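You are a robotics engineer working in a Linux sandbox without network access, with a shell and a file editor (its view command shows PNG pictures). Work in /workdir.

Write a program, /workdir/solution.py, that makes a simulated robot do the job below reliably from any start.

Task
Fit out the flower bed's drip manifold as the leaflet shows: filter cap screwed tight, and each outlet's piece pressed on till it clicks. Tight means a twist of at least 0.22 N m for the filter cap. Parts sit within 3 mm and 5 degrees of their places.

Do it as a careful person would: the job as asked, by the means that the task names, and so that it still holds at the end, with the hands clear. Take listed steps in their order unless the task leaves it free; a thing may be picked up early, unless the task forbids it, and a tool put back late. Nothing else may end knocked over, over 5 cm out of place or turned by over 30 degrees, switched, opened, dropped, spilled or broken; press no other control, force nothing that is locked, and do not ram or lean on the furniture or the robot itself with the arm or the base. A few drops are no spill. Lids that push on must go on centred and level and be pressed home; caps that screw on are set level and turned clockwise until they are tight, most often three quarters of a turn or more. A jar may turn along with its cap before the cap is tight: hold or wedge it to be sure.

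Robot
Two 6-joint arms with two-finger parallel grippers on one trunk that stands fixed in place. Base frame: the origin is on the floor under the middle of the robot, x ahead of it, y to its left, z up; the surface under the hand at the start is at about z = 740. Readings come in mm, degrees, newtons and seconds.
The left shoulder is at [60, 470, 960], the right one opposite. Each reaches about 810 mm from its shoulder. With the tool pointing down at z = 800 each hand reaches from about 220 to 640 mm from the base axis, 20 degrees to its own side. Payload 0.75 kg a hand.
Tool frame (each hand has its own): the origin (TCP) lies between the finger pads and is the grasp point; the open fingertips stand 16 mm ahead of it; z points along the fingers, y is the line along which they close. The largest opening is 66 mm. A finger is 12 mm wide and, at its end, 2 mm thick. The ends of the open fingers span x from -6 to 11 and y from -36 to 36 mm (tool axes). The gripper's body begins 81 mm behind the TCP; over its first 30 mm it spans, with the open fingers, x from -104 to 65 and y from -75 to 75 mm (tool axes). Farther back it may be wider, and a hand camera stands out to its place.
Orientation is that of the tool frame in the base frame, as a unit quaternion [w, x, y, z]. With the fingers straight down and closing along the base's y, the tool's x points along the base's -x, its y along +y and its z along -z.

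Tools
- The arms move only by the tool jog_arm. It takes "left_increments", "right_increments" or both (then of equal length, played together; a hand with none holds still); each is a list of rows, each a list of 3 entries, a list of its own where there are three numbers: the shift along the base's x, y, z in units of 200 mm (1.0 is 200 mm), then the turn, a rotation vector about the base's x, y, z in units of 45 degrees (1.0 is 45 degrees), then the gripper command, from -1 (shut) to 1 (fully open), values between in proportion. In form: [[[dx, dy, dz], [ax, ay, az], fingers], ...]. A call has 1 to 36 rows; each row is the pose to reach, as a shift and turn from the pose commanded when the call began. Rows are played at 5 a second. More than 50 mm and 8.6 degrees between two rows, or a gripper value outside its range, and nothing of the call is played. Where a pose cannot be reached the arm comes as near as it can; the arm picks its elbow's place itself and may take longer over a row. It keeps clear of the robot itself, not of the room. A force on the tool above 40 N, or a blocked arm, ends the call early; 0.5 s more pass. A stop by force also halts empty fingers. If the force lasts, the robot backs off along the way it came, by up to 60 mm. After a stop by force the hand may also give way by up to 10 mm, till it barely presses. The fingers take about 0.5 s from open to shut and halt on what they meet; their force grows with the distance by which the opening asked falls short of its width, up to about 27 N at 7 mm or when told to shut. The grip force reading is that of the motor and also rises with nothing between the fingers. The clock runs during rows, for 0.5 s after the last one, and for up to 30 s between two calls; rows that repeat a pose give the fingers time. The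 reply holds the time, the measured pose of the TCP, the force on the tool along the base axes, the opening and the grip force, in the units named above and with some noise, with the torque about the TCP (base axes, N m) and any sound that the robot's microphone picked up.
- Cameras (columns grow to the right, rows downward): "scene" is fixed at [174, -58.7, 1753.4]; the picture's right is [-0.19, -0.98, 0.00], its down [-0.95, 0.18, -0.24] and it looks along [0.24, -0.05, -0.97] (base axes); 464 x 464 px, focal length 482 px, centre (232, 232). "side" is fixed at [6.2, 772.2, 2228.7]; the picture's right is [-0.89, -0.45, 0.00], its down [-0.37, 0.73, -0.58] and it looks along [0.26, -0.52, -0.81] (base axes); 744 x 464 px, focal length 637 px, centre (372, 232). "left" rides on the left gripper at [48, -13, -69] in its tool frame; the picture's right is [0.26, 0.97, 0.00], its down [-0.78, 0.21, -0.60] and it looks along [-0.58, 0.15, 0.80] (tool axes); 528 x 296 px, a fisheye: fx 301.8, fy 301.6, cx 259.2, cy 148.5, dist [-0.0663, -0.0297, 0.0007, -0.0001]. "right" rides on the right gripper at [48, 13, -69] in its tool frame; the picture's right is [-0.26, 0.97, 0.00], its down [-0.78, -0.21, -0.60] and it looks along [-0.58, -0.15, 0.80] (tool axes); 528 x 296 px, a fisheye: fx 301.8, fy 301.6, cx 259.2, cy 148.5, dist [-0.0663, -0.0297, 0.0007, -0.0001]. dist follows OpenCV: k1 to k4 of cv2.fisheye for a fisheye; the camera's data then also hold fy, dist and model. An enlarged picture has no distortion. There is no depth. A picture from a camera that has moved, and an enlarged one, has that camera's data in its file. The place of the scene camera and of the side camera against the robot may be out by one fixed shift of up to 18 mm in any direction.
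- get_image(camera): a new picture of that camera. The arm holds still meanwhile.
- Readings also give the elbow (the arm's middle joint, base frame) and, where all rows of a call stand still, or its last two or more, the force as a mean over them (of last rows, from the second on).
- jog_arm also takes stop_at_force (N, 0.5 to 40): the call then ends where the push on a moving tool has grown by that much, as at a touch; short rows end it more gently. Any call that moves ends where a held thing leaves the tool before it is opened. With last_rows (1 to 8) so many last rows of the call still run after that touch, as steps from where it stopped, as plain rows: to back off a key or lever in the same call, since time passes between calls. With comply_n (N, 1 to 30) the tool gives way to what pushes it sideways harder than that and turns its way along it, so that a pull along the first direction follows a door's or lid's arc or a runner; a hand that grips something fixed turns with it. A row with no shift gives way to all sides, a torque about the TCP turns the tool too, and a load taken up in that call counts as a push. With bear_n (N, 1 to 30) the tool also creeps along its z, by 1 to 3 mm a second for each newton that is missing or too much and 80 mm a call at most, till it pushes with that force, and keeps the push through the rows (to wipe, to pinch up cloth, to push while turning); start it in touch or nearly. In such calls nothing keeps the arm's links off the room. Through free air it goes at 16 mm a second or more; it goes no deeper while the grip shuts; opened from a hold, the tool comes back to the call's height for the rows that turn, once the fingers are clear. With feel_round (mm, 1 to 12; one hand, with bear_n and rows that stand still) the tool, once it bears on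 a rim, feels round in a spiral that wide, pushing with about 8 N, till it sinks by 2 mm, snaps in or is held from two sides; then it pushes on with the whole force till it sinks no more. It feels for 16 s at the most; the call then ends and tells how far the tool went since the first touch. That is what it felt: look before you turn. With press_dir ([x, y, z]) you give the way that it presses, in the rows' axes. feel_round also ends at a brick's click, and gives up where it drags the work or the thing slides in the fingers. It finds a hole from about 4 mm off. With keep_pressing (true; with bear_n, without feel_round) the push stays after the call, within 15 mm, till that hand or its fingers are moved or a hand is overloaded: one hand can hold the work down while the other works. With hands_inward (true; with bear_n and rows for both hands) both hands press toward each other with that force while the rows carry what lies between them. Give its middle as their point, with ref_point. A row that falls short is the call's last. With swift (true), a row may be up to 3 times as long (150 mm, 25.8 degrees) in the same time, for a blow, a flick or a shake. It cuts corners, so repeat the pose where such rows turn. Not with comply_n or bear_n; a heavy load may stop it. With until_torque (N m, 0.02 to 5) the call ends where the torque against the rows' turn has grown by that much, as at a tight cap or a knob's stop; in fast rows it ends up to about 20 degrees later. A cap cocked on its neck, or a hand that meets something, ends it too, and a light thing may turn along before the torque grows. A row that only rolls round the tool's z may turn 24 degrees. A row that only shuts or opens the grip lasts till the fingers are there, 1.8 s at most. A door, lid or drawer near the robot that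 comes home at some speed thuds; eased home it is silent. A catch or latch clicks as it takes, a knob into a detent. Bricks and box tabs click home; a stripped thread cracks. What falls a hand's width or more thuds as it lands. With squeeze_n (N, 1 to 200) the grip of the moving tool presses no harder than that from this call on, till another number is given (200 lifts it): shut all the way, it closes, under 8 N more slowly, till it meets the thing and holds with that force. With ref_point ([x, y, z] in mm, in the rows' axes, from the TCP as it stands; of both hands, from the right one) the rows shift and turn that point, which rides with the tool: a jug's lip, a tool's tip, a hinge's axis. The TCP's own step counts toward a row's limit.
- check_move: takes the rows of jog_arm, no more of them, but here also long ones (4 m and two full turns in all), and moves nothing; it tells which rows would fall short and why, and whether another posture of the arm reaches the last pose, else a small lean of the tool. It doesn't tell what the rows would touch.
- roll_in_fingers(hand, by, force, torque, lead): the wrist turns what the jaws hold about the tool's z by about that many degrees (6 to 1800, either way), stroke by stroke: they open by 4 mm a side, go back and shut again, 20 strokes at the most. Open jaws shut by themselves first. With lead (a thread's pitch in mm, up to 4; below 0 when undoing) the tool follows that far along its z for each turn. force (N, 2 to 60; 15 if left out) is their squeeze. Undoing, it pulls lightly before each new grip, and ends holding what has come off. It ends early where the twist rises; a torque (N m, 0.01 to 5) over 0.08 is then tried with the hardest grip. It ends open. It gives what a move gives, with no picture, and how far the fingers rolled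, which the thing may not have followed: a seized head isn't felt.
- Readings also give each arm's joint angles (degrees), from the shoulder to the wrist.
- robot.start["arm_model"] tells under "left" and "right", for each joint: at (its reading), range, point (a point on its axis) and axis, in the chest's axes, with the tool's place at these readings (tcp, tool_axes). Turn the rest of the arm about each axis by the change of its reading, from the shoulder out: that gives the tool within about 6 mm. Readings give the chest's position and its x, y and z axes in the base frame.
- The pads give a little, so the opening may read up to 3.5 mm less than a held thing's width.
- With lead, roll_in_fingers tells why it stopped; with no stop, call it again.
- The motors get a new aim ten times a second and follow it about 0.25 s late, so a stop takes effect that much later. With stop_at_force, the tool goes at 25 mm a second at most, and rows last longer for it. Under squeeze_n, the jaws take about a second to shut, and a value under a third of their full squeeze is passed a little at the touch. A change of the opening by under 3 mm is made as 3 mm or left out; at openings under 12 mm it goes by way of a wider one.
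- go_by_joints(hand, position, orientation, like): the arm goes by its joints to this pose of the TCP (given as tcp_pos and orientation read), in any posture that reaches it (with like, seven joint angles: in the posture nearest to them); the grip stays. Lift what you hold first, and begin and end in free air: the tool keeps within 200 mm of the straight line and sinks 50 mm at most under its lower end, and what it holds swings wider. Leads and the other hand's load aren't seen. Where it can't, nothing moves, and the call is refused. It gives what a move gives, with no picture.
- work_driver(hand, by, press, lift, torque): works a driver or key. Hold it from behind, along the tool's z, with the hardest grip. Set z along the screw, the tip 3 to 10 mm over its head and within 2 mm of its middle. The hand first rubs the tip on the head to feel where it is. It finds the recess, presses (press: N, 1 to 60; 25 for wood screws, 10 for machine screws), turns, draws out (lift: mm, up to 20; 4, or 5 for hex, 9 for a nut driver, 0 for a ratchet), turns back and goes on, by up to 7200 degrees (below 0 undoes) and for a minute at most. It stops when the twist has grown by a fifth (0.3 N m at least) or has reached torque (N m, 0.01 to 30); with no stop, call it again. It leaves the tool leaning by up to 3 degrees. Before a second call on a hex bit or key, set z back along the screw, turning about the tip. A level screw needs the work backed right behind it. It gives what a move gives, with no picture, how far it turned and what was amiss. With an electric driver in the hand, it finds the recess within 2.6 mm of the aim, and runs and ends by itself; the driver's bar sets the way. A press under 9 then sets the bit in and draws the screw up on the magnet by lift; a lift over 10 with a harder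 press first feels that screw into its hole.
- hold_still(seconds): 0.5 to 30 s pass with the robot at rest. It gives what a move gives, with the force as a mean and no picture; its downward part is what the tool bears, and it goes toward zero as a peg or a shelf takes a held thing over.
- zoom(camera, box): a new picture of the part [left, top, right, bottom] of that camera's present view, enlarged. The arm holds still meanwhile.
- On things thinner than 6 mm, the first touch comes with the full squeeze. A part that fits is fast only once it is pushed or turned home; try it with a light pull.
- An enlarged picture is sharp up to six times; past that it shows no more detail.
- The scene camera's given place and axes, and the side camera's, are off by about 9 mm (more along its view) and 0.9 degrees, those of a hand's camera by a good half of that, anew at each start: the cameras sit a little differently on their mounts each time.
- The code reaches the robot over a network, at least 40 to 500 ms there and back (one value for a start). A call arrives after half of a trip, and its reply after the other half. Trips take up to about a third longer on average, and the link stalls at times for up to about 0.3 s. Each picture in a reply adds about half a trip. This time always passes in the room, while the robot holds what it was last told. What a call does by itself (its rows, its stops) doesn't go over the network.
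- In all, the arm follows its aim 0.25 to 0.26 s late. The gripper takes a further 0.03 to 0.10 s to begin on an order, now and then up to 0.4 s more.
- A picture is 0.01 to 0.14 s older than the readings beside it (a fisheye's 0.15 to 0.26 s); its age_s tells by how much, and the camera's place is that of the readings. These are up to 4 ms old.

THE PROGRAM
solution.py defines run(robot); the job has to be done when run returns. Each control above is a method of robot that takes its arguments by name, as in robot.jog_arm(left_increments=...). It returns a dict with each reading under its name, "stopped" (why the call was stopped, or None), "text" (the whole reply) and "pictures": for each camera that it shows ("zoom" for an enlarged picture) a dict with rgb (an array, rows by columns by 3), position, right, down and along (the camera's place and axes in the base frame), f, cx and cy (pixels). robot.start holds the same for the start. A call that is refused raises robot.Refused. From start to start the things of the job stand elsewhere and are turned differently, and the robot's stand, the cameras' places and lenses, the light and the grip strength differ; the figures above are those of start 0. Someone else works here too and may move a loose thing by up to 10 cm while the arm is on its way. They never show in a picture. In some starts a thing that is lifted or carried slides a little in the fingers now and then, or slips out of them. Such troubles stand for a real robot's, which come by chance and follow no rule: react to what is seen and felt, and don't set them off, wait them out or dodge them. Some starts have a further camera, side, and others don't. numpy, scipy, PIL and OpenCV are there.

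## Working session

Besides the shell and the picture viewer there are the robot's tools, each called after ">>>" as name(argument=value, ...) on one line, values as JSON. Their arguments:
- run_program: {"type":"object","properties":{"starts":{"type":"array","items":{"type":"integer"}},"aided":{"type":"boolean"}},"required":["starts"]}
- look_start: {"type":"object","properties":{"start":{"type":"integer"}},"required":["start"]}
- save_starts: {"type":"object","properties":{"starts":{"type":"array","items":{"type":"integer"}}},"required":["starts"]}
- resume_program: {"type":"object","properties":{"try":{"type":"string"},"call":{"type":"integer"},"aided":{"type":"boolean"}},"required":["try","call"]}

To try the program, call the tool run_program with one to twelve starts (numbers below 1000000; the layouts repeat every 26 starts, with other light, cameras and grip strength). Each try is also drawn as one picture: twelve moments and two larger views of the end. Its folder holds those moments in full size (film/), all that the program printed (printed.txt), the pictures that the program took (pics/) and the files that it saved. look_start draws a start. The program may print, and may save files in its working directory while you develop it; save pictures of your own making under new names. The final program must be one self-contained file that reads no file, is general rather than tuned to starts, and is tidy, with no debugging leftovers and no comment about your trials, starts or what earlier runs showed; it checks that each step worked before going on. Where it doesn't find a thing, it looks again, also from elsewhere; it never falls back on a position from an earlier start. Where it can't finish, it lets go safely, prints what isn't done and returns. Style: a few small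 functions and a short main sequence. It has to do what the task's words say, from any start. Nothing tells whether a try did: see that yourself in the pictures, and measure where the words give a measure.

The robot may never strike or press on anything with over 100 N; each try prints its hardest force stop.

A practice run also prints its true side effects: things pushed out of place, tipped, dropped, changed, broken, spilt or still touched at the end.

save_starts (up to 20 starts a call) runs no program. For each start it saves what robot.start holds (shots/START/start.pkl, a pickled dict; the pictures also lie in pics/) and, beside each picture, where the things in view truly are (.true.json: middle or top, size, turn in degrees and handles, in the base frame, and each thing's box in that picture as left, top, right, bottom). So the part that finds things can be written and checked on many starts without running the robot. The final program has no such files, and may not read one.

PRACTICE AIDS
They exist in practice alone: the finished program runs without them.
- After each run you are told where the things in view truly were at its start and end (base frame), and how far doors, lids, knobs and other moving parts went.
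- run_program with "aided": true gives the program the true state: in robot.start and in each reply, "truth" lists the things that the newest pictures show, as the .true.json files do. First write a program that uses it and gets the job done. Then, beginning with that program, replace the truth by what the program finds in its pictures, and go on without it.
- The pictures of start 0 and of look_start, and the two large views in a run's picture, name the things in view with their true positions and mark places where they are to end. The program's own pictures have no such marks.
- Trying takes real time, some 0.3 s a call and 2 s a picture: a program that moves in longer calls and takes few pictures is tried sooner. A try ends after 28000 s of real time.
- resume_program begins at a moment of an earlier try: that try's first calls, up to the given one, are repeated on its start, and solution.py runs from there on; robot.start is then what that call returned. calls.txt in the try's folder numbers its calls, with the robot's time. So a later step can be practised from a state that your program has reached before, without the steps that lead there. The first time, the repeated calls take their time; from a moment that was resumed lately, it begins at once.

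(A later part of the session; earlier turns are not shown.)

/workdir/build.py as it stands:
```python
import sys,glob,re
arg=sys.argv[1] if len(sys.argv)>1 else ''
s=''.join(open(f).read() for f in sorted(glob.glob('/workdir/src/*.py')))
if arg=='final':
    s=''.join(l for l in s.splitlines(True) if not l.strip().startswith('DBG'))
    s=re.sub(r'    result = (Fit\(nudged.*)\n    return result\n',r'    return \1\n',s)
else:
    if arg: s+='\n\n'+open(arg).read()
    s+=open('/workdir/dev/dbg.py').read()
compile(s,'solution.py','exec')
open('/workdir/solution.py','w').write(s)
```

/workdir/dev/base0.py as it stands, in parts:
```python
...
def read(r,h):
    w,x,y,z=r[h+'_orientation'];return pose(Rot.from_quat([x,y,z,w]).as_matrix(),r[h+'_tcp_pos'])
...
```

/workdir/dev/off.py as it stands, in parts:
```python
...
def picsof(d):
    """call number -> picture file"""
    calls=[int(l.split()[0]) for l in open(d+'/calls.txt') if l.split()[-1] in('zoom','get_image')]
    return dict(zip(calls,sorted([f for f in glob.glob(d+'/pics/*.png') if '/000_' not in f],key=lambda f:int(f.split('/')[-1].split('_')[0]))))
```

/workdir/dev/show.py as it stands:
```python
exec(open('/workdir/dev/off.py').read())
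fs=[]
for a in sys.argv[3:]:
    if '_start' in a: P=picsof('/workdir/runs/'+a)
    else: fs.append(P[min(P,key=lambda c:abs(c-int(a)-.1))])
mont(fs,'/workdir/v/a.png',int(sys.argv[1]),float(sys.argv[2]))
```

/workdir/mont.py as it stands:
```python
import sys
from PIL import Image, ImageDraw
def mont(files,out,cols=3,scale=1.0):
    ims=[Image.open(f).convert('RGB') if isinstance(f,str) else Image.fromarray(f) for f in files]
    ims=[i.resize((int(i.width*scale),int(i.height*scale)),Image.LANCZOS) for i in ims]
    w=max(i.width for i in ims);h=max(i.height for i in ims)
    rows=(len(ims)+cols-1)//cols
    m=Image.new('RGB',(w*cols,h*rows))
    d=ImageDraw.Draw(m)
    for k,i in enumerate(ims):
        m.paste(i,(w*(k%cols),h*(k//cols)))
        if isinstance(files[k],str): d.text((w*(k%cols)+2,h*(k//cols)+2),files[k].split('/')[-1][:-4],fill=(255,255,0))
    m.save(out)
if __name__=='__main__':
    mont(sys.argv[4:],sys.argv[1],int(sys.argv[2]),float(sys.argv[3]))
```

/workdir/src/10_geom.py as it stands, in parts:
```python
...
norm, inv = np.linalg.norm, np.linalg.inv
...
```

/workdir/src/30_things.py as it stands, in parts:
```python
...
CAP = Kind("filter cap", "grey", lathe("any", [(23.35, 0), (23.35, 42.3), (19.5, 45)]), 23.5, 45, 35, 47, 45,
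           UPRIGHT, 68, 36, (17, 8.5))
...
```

View /workdir/runs/031_start339010/film.png

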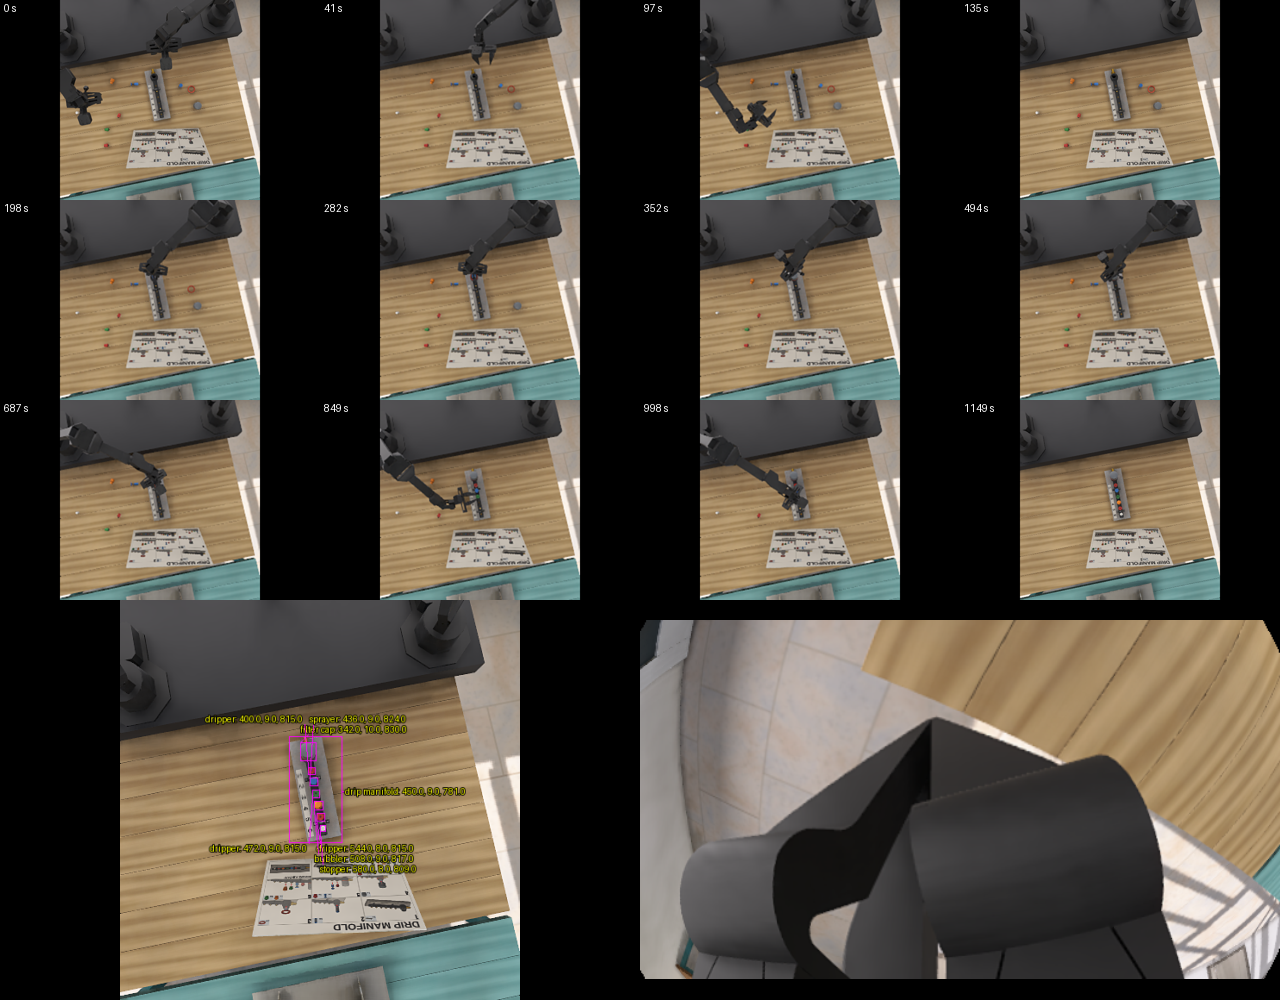

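>>> run_program(starts=[461697,101390,487422,263854,478369,696343,582065,155029])

```text
start 461697: the program ran to its end; ended at 1114 s after 500 calls; force stops 1, the hardest at 40 N; side effects: none; picture: runs/032_start461697/film.png
truly, at the start (base frame, mm): drip manifold middle [466.0, -36.0, 781.0], turned 0.0 degrees; filter screen middle [623.0, 175.0, 771.0], turned -120.0 degrees; sealing ring middle [619.0, 371.0, 744.0], turned 131.0 degrees; filter cap middle [605.0, 102.0, 762.0], turned 102.0 degrees; dripper middle [465.0, -239.0, 751.0], turned 96.0 degrees; sprayer middle [623.0, -245.0, 750.0], turned -143.0 degrees; dripper middle [421.0, -400.0, 751.0], turned 66.0 degrees; bubbler middle [644.0, -325.0, 752.0], turned -27.0 degrees; dripper middle [584.0, -380.0, 751.0], turned -20.0 degrees; stopper middle [480.0, -432.0, 749.0], turned 159.0 degrees
truly, at the end (base frame, mm): drip manifold middle [466.0, -36.0, 781.0], turned 0.0 degrees; filter screen middle [358.0, -37.0, 811.0], turned -146.0 degrees; sealing ring middle [358.0, -36.0, 804.0], turned 27.0 degrees; filter cap middle [358.0, -36.0, 830.0], turned 11.0 degrees; dripper middle [416.0, -36.0, 815.0], turned -69.0 degrees; sprayer middle [452.0, -36.0, 824.0], turned -79.0 degrees; dripper middle [488.0, -36.0, 815.0], turned -73.0 degrees; bubbler middle [524.0, -36.0, 817.0], turned -84.0 degrees; dripper middle [560.0, -36.0, 815.0], turned -90.0 degrees; stopper middle [596.0, -35.0, 809.0], turned 156.0 degrees
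The filter cap stopped at a twist of 0.53 N m.
Done: the filter cap is tight and all six pieces have clicked home.

start 101390: the program ran to its end; ended at 1248 s after 549 calls; force stops 1, the hardest at 40 N; side effects: none; picture: runs/032_start101390/film.png
truly, at the start (base frame, mm): drip manifold middle [469.0, -17.0, 781.0], turned -92.0 degrees; filter screen middle [321.0, -46.0, 771.0], turned 176.0 degrees; sealing ring middle [493.0, 445.0, 744.0], turned 66.0 degrees; filter cap middle [487.0, 273.0, 762.0], turned -177.0 degrees; dripper middle [650.0, -314.0, 751.0], turned -175.0 degrees; sprayer middle [349.0, -253.0, 750.0], turned 68.0 degrees; dripper middle [341.0, 104.0, 751.0], turned 155.0 degrees; bubbler middle [471.0, -296.0, 752.0], turned 14.0 degrees; dripper middle [348.0, -407.0, 751.0], turned -63.0 degrees; stopper middle [563.0, 19.0, 749.0], turned 58.0 degrees; manifold leaflet middle [734.0, 52.0, 873.0], turned -91.0 degrees
truly, at the end (base frame, mm): drip manifold middle [470.0, -18.0, 781.0], turned -92.0 degrees; filter screen middle [473.0, 89.0, 811.0], turned -159.0 degrees; sealing ring middle [474.0, 89.0, 804.0], turned -143.0 degrees; filter cap middle [474.0, 90.0, 830.0], turned -127.0 degrees; dripper middle [472.0, 32.0, 815.0], turned -164.0 degrees; sprayer middle [470.0, -4.0, 824.0], turned 173.0 degrees; dripper middle [469.0, -40.0, 815.0], turned 170.0 degrees; bubbler middle [468.0, -76.0, 817.0], turned -90.0 degrees; dripper middle [466.0, -112.0, 815.0], turned -71.0 degrees; stopper middle [465.0, -148.0, 809.0], turned 8.0 degrees
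The filter cap stopped at a twist of 0.59 N m.
Done: the filter cap is tight and all six pieces have clicked home.

start 487422: the program ran to its end; ended at 1063 s after 519 calls; force stops 1, the hardest at 40 N; side effects: none; picture: runs/032_start487422/film.png
truly, at the start (base frame, mm): drip manifold middle [477.0, -85.0, 781.0], turned -91.0 degrees; filter screen middle [520.0, 199.0, 771.0], turned -153.0 degrees; sealing ring middle [356.0, 95.0, 744.0], turned -132.0 degrees; filter cap middle [634.0, 241.0, 762.0], turned 153.0 degrees; dripper middle [590.0, -142.0, 751.0], turned -32.0 degrees; sprayer middle [629.0, -363.0, 750.0], turned 129.0 degrees; dripper middle [432.0, -330.0, 751.0], turned -115.0 degrees; bubbler middle [414.0, -424.0, 752.0], turned 164.0 degrees; dripper middle [544.0, -320.0, 751.0], turned -118.0 degrees; stopper middle [584.0, -429.0, 749.0], turned -140.0 degrees; manifold leaflet middle [793.0, -121.0, 873.0], turned -92.0 degrees
truly, at the end (base frame, mm): drip manifold middle [477.0, -85.0, 781.0], turned -91.0 degrees; filter screen middle [480.0, 23.0, 811.0], turned 130.0 degrees; sealing ring middle [479.0, 23.0, 804.0], turned 131.0 degrees; filter cap middle [480.0, 23.0, 830.0], turned 123.0 degrees; dripper middle [475.0, -179.0, 815.0], turned -60.0 degrees; sprayer middle [477.0, -71.0, 824.0], turned -84.0 degrees; dripper middle [477.0, -107.0, 815.0], turned -179.0 degrees; bubbler middle [476.0, -143.0, 817.0], turned -74.0 degrees; dripper middle [478.0, -35.0, 815.0], turned 178.0 degrees; stopper middle [474.0, -215.0, 809.0], turned -90.0 degrees
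The filter cap stopped at a twist of 1.14 N m.
Done: the filter cap is tight and all six pieces have clicked home.

start 263854: the program ran to its end; ended at 1501 s after 594 calls; force stops 0; side effects: none; picture: runs/032_start263854/film.png
truly, at the start (base frame, mm): drip manifold middle [498.0, 13.0, 781.0], turned 141.0 degrees; filter screen middle [387.0, 260.0, 771.0], turned 118.0 degrees; sealing ring middle [593.0, 218.0, 744.0], turned -44.0 degrees; filter cap middle [484.0, 264.0, 762.0], turned 52.0 degrees; dripper middle [507.0, -272.0, 751.0], turned 17.0 degrees; sprayer middle [586.0, -360.0, 750.0], turned -139.0 degrees; dripper middle [527.0, -353.0, 751.0], turned 176.0 degrees; bubbler middle [323.0, -355.0, 752.0], turned -36.0 degrees; dripper middle [574.0, -178.0, 751.0], turned 163.0 degrees; stopper middle [634.0, -189.0, 749.0], turned -164.0 degrees
truly, at the end (base frame, mm): drip manifold middle [497.0, 11.0, 781.0], turned 140.0 degrees; filter screen middle [580.0, -58.0, 811.0], turned 32.0 degrees; sealing ring middle [580.0, -58.0, 804.0], turned -116.0 degrees; filter cap middle [580.0, -57.0, 830.0], turned -68.0 degrees; dripper middle [536.0, -20.0, 815.0], turned 148.0 degrees; sprayer middle [508.0, 3.0, 824.0], turned 171.0 degrees; dripper middle [480.0, 26.0, 815.0], turned -177.0 degrees; bubbler middle [453.0, 49.0, 817.0], turned -160.0 degrees; dripper middle [425.0, 71.0, 815.0], turned -170.0 degrees; stopper middle [397.0, 94.0, 809.0], turned -158.0 degrees
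The filter cap stopped at a twist of 1.00 N m.
Done: the filter cap is tight and all six pieces have clicked home.

start 478369: the program ran to its end; ended at 1179 s after 541 calls; force stops 0; side effects: none; picture: runs/032_start478369/film.png
truly, at the start (base frame, mm): drip manifold middle [498.0, -123.0, 781.0], turned 83.0 degrees; filter screen middle [550.0, 93.0, 771.0], turned 90.0 degrees; sealing ring middle [368.0, 190.0, 744.0], turned 105.0 degrees; filter cap middle [479.0, 238.0, 762.0], turned 169.0 degrees; dripper middle [476.0, -335.0, 751.0], turned 137.0 degrees; sprayer middle [374.0, -399.0, 750.0], turned -114.0 degrees; dripper middle [609.0, -59.0, 751.0], turned -108.0 degrees; bubbler middle [348.0, -180.0, 752.0], turned 75.0 degrees; dripper middle [577.0, -370.0, 751.0], turned -50.0 degrees; stopper middle [681.0, -326.0, 749.0], turned -111.0 degrees
truly, at the end (base frame, mm): drip manifold middle [498.0, -123.0, 781.0], turned 83.0 degrees; filter screen middle [485.0, -230.0, 811.0], turned -28.0 degrees; sealing ring middle [485.0, -229.0, 804.0], turned -99.0 degrees; filter cap middle [485.0, -230.0, 830.0], turned -163.0 degrees; dripper middle [492.0, -172.0, 815.0], turned 142.0 degrees; sprayer middle [497.0, -137.0, 824.0], turned 138.0 degrees; dripper middle [501.0, -101.0, 815.0], turned 169.0 degrees; bubbler middle [506.0, -65.0, 817.0], turned 167.0 degrees; dripper middle [510.0, -30.0, 815.0], turned 151.0 degrees; stopper middle [515.0, 6.0, 809.0], turned -79.0 degrees
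The filter cap stopped at a twist of 0.72 N m.
Done: the filter cap is tight and all six pieces have clicked home.

start 696343: the program ran to its end; ended at 726 s after 308 calls; force stops 0; side effects: none; picture: runs/032_start696343/film.png
truly, at the start (base frame, mm): drip manifold middle [490.0, 0.0, 781.0], turned -90.0 degrees; filter screen middle [539.0, 198.0, 771.0], turned -7.0 degrees; sealing ring middle [278.0, 15.0, 744.0], turned -111.0 degrees; filter cap middle [489.0, 304.0, 762.0], turned 137.0 degrees; dripper middle [641.0, -289.0, 751.0], turned 36.0 degrees; sprayer middle [285.0, -331.0, 750.0], turned 32.0 degrees; dripper middle [380.0, 105.0, 751.0], turned -103.0 degrees; bubbler middle [566.0, -304.0, 752.0], turned 14.0 degrees; dripper middle [315.0, -270.0, 751.0], turned 57.0 degrees; stopper middle [361.0, -97.0, 749.0], turned 131.0 degrees
truly, at the end (base frame, mm): drip manifold middle [490.0, 0.0, 781.0], turned -90.0 degrees; filter screen middle [491.0, 107.0, 811.0], turned -34.0 degrees; sealing ring middle [493.0, 105.0, 818.0], turned -157.0 degrees; filter cap middle [489.0, 304.0, 762.0], turned 137.0 degrees; dripper middle [641.0, -289.0, 751.0], turned 36.0 degrees; sprayer middle [285.0, -331.0, 750.0], turned 32.0 degrees; dripper middle [380.0, 105.0, 751.0], turned -103.0 degrees; bubbler middle [566.0, -304.0, 752.0], turned 14.0 degrees; dripper middle [315.0, -270.0, 751.0], turned 57.0 degrees; stopper middle [361.0, -97.0, 749.0], turned 131.0 degrees
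Setback: the sealing ring is not where it was
Setback: no arm can press on the sealing ring
Setback: no arm can press on the sealing ring
Setback: no arm can press on the sealing ring
Setback: no arm can press on the sealing ring
Setback: no arm can press on the sealing ring
Setback: no arm can press on the sealing ring
Setback: no arm can press on the sealing ring
Setback: no arm can press on the sealing ring
Not done: sealing ring, filter cap, red dripper, sprayer, green dripper, bubbler, red dripper, stopper

start 582065: the program ran to its end; ended at 1214 s after 473 calls; force stops 0; side effects: none; picture: runs/032_start582065/film.png
truly, at the start (base frame, mm): drip manifold middle [382.0, 46.0, 781.0], turned -128.0 degrees; filter screen middle [464.0, 285.0, 771.0], turned 110.0 degrees; sealing ring middle [410.0, 368.0, 744.0], turned 158.0 degrees; filter cap middle [591.0, 197.0, 762.0], turned 8.0 degrees; dripper middle [526.0, -383.0, 751.0], turned 29.0 degrees; sprayer middle [561.0, -180.0, 750.0], turned 9.0 degrees; dripper middle [550.0, -243.0, 751.0], turned -177.0 degrees; bubbler middle [660.0, 101.0, 752.0], turned -40.0 degrees; dripper middle [422.0, -209.0, 751.0], turned 119.0 degrees; stopper middle [504.0, -206.0, 749.0], turned 39.0 degrees
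truly, at the end (base frame, mm): drip manifold middle [383.0, 45.0, 781.0], turned -128.0 degrees; filter screen middle [450.0, 130.0, 811.0], turned 122.0 degrees; sealing ring middle [449.0, 132.0, 804.0], turned 148.0 degrees; filter cap middle [449.0, 131.0, 830.0], turned -101.0 degrees; dripper middle [414.0, 85.0, 815.0], turned -175.0 degrees; sprayer middle [392.0, 56.0, 824.0], turned -175.0 degrees; dripper middle [370.0, 28.0, 815.0], turned -52.0 degrees; bubbler middle [347.0, 0.0, 817.0], turned -169.0 degrees; dripper middle [325.0, -29.0, 815.0], turned -57.0 degrees; stopper middle [303.0, -57.0, 809.0], turned 3.0 degrees
The filter cap stopped at a twist of 0.77 N m.
Done: the filter cap is tight and all six pieces have clicked home.

start 155029: the program ran to its end; ended at 737 s after 319 calls; force stops 0; side effects: none; picture: runs/032_start155029/film.png
truly, at the start (base frame, mm): drip manifold middle [510.0, 20.0, 781.0], turned 101.0 degrees; filter screen middle [381.0, 31.0, 771.0], turned 125.0 degrees; sealing ring middle [437.0, 307.0, 744.0], turned 169.0 degrees; filter cap middle [354.0, -92.0, 762.0], turned 34.0 degrees; dripper middle [284.0, -362.0, 751.0], turned -175.0 degrees; sprayer middle [587.0, -410.0, 750.0], turned 70.0 degrees; dripper middle [417.0, -393.0, 751.0], turned -56.0 degrees; bubbler middle [492.0, -236.0, 752.0], turned -65.0 degrees; dripper middle [603.0, -294.0, 751.0], turned -58.0 degrees; stopper middle [400.0, -263.0, 749.0], turned -71.0 degrees
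truly, at the end (base frame, mm): drip manifold middle [510.0, 20.0, 781.0], turned 101.0 degrees; filter screen middle [531.0, -86.0, 811.0], turned 105.0 degrees; sealing ring middle [532.0, -89.0, 818.0], turned 46.0 degrees; filter cap middle [354.0, -92.0, 762.0], turned 34.0 degrees; dripper middle [284.0, -362.0, 751.0], turned -175.0 degrees; sprayer middle [587.0, -410.0, 750.0], turned 70.0 degrees; dripper middle [417.0, -393.0, 751.0], turned -56.0 degrees; bubbler middle [492.0, -236.0, 752.0], turned -65.0 degrees; dripper middle [603.0, -294.0, 751.0], turned -58.0 degrees; stopper middle [400.0, -263.0, 749.0], turned -71.0 degrees
Setback: the sealing ring is not seen in the fingers
Setback: no arm can press on the sealing ring
Setback: no arm can press on the sealing ring
Setback: no arm can press on the sealing ring
Setback: no arm can press on the sealing ring
Setback: no arm can press on the sealing ring
Setback: no arm can press on the sealing ring
Setback: no arm can press on the sealing ring
Setback: no arm can press on the sealing ring
Not done: sealing ring, filter cap, red dripper, sprayer, green dripper, bubbler, red dripper, stopper
```

```bash
cd /workdir; cat > /tmp/v.py <<'E'
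exec(open('/workdir/dev/off.py').read())
fs=[]
for r,spot in (('032_start696343',(491,107)),('032_start155029',(531,-86))):
    P=picsof('/workdir/runs/'+r)
    near=[c for c,f in P.items() if c>85 and norm(np.array(json.load(open(f[:-4]+'.json'))['position'])-(*spot,850))<190]
    print(r,near)
    fs+=[P[c] for c in near[:8]]
mont(fs,'/workdir/v/a.png',4,.6)
E
python3 /tmp/v.py
```

```text
032_start696343 [116, 117, 126, 131, 132, 150, 151, 170, 171, 189, 190, 246, 247, 265, 266, 284, 285, 303, 304]
032_start155029 [86, 102, 103, 124, 125, 148, 149, 166, 167, 184, 185, 202, 203, 239, 243, 260, 261, 278, 279, 296, 297, 314, 315]
```

View /workdir/v/a.png

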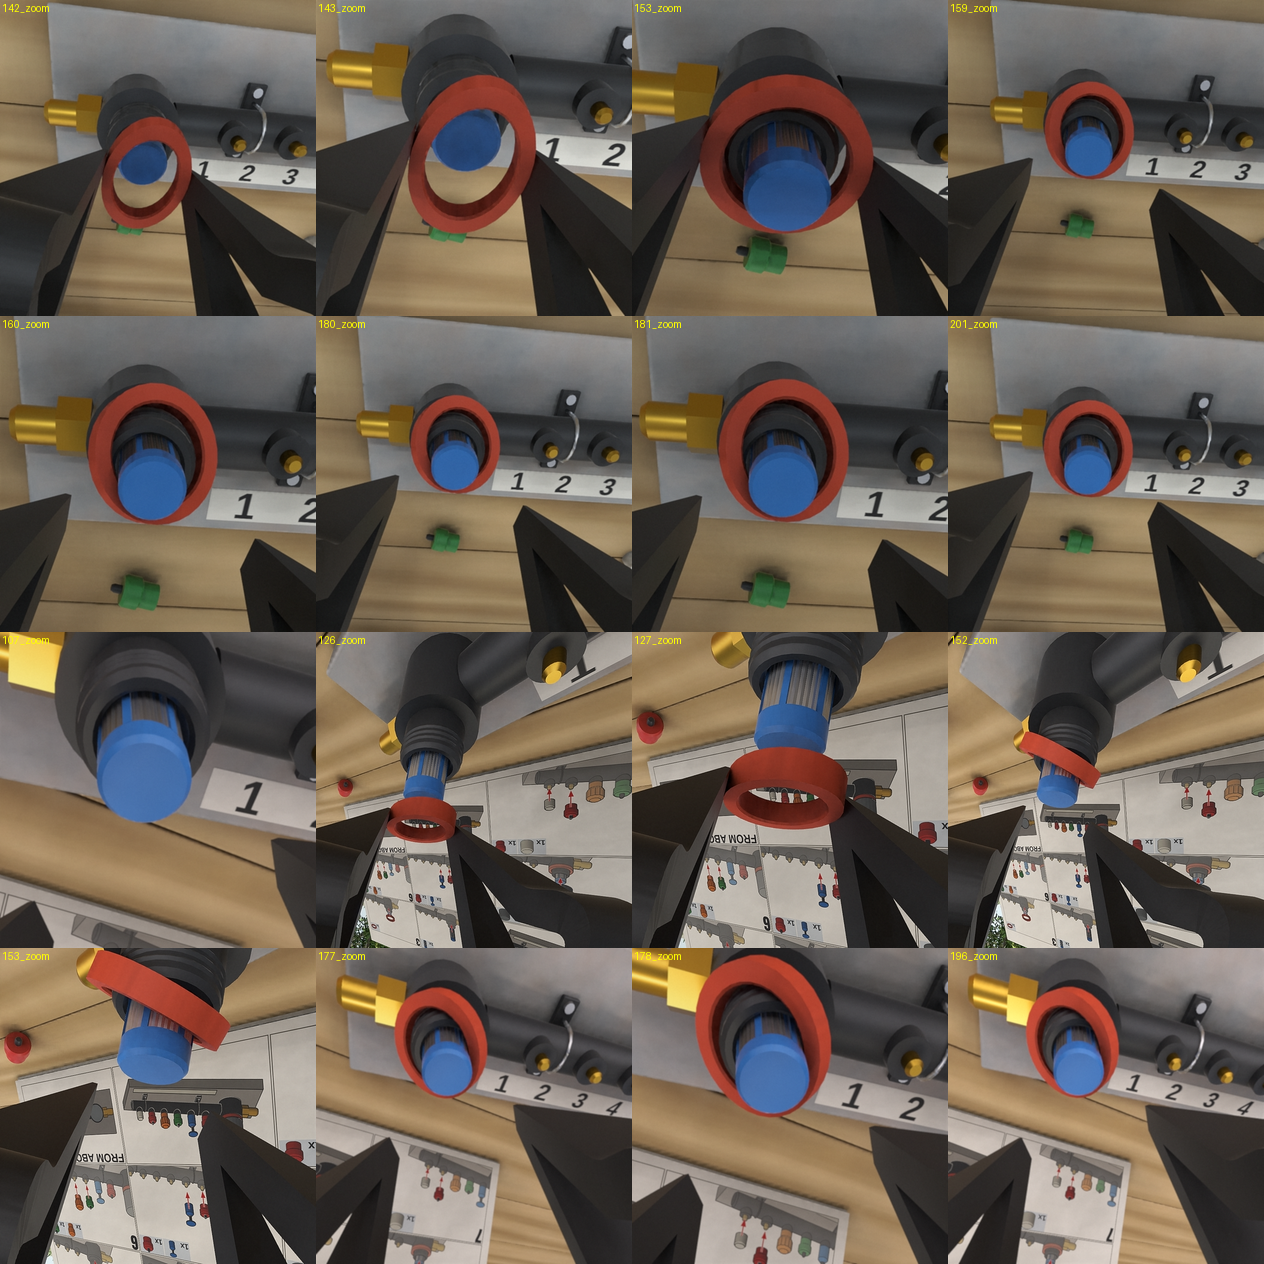

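```bash
cd /workdir && cat > dev/m_two.py <<'E'
_fit_part = fit_part
class Enough(Exception): pass
_n = [0]
def fit_part(bench, seat):
    _n[0] += 1
    if seat.kind is CAP or _n[0] > 4: raise Enough
    _fit_part(bench, seat)
_job = run
def run(robot):
    with suppress(Enough): _job(robot)
E
python3 build.py dev/m_two.py; sed -n '100,126p' runs/032_start155029/calls.txt | tr '\n' ';'; python3 dev/show.py 4 0.6 032_start155029 106 107 108 109 110 032_start696343 126
```

```text
100 267.6 s jog_arm;101 270.4 s jog_arm;102 270.5 s zoom;103 270.8 s zoom;104 273.4 s jog_arm;105 275.2 s jog_arm;106 279.0 s jog_arm;107 281.2 s jog_arm;108 283.4 s jog_arm;109 285.6 s jog_arm;110 287.4 s jog_arm;111 289.3 s jog_arm;112 291.5 s jog_arm;113 294.5 s jog_arm;114 297.1 s jog_arm;115 299.7 s jog_arm;116 302.2 s jog_arm;117 304.8 s jog_arm;118 307.3 s jog_arm;119 309.5 s jog_arm;120 312.3 s jog_arm;121 317.5 s jog_arm;122 319.7 s jog_arm;123 322.1 s jog_arm;124 322.2 s zoom;125 322.8 s zoom;126 326.8 s jog_arm;
```

>>> run_program(starts=[696343,155029], aided=true)

```text
start 696343: the program ran to its end; ended at 305 s after 122 calls; force stops 0; side effects: none; picture: runs/033_start696343/film.png
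truly, at the start (base frame, mm): drip manifold middle [490.0, 0.0, 781.0], turned -90.0 degrees; filter screen middle [539.0, 198.0, 771.0], turned -7.0 degrees; sealing ring middle [278.0, 15.0, 744.0], turned -111.0 degrees; filter cap middle [489.0, 304.0, 762.0], turned 137.0 degrees; dripper middle [641.0, -289.0, 751.0], turned 36.0 degrees; sprayer middle [285.0, -331.0, 750.0], turned 32.0 degrees; dripper middle [380.0, 105.0, 751.0], turned -103.0 degrees; bubbler middle [566.0, -304.0, 752.0], turned 14.0 degrees; dripper middle [315.0, -270.0, 751.0], turned 57.0 degrees; stopper middle [361.0, -97.0, 749.0], turned 131.0 degrees
truly, at the end (base frame, mm): drip manifold middle [490.0, 0.0, 781.0], turned -90.0 degrees; filter screen middle [491.0, 107.0, 811.0], turned -31.0 degrees; sealing ring middle [490.0, 108.0, 804.0], turned -9.0 degrees; filter cap middle [489.0, 304.0, 762.0], turned 137.0 degrees; dripper middle [641.0, -289.0, 751.0], turned 36.0 degrees; sprayer middle [285.0, -331.0, 750.0], turned 32.0 degrees; dripper middle [380.0, 105.0, 751.0], turned -103.0 degrees; bubbler middle [566.0, -304.0, 752.0], turned 14.0 degrees; dripper middle [315.0, -270.0, 751.0], turned 57.0 degrees; stopper middle [361.0, -97.0, 749.0], turned 131.0 degrees; manifold leaflet middle [794.0, 84.0, 873.0], turned -103.0 degrees

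start 155029: the program ran to its end; ended at 362 s after 151 calls; force stops 0; side effects: none; picture: runs/033_start155029/film.png
truly, at the start (base frame, mm): drip manifold middle [510.0, 20.0, 781.0], turned 101.0 degrees; filter screen middle [381.0, 31.0, 771.0], turned 125.0 degrees; sealing ring middle [437.0, 307.0, 744.0], turned 169.0 degrees; filter cap middle [354.0, -92.0, 762.0], turned 34.0 degrees; dripper middle [284.0, -362.0, 751.0], turned -175.0 degrees; sprayer middle [587.0, -410.0, 750.0], turned 70.0 degrees; dripper middle [417.0, -393.0, 751.0], turned -56.0 degrees; bubbler middle [492.0, -236.0, 752.0], turned -65.0 degrees; dripper middle [603.0, -294.0, 751.0], turned -58.0 degrees; stopper middle [400.0, -263.0, 749.0], turned -71.0 degrees
truly, at the end (base frame, mm): drip manifold middle [510.0, 20.0, 781.0], turned 101.0 degrees; filter screen middle [531.0, -85.0, 811.0], turned 101.0 degrees; sealing ring middle [530.0, -86.0, 804.0], turned -142.0 degrees; filter cap middle [354.0, -92.0, 762.0], turned 34.0 degrees; dripper middle [284.0, -362.0, 751.0], turned -175.0 degrees; sprayer middle [587.0, -410.0, 750.0], turned 70.0 degrees; dripper middle [417.0, -393.0, 751.0], turned -56.0 degrees; bubbler middle [492.0, -236.0, 752.0], turned -65.0 degrees; dripper middle [603.0, -294.0, 751.0], turned -58.0 degrees; stopper middle [400.0, -263.0, 749.0], turned -71.0 degrees; manifold leaflet middle [753.0, -167.0, 873.0], turned -90.0 degrees
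Setback: the sealing ring is not where it was
```

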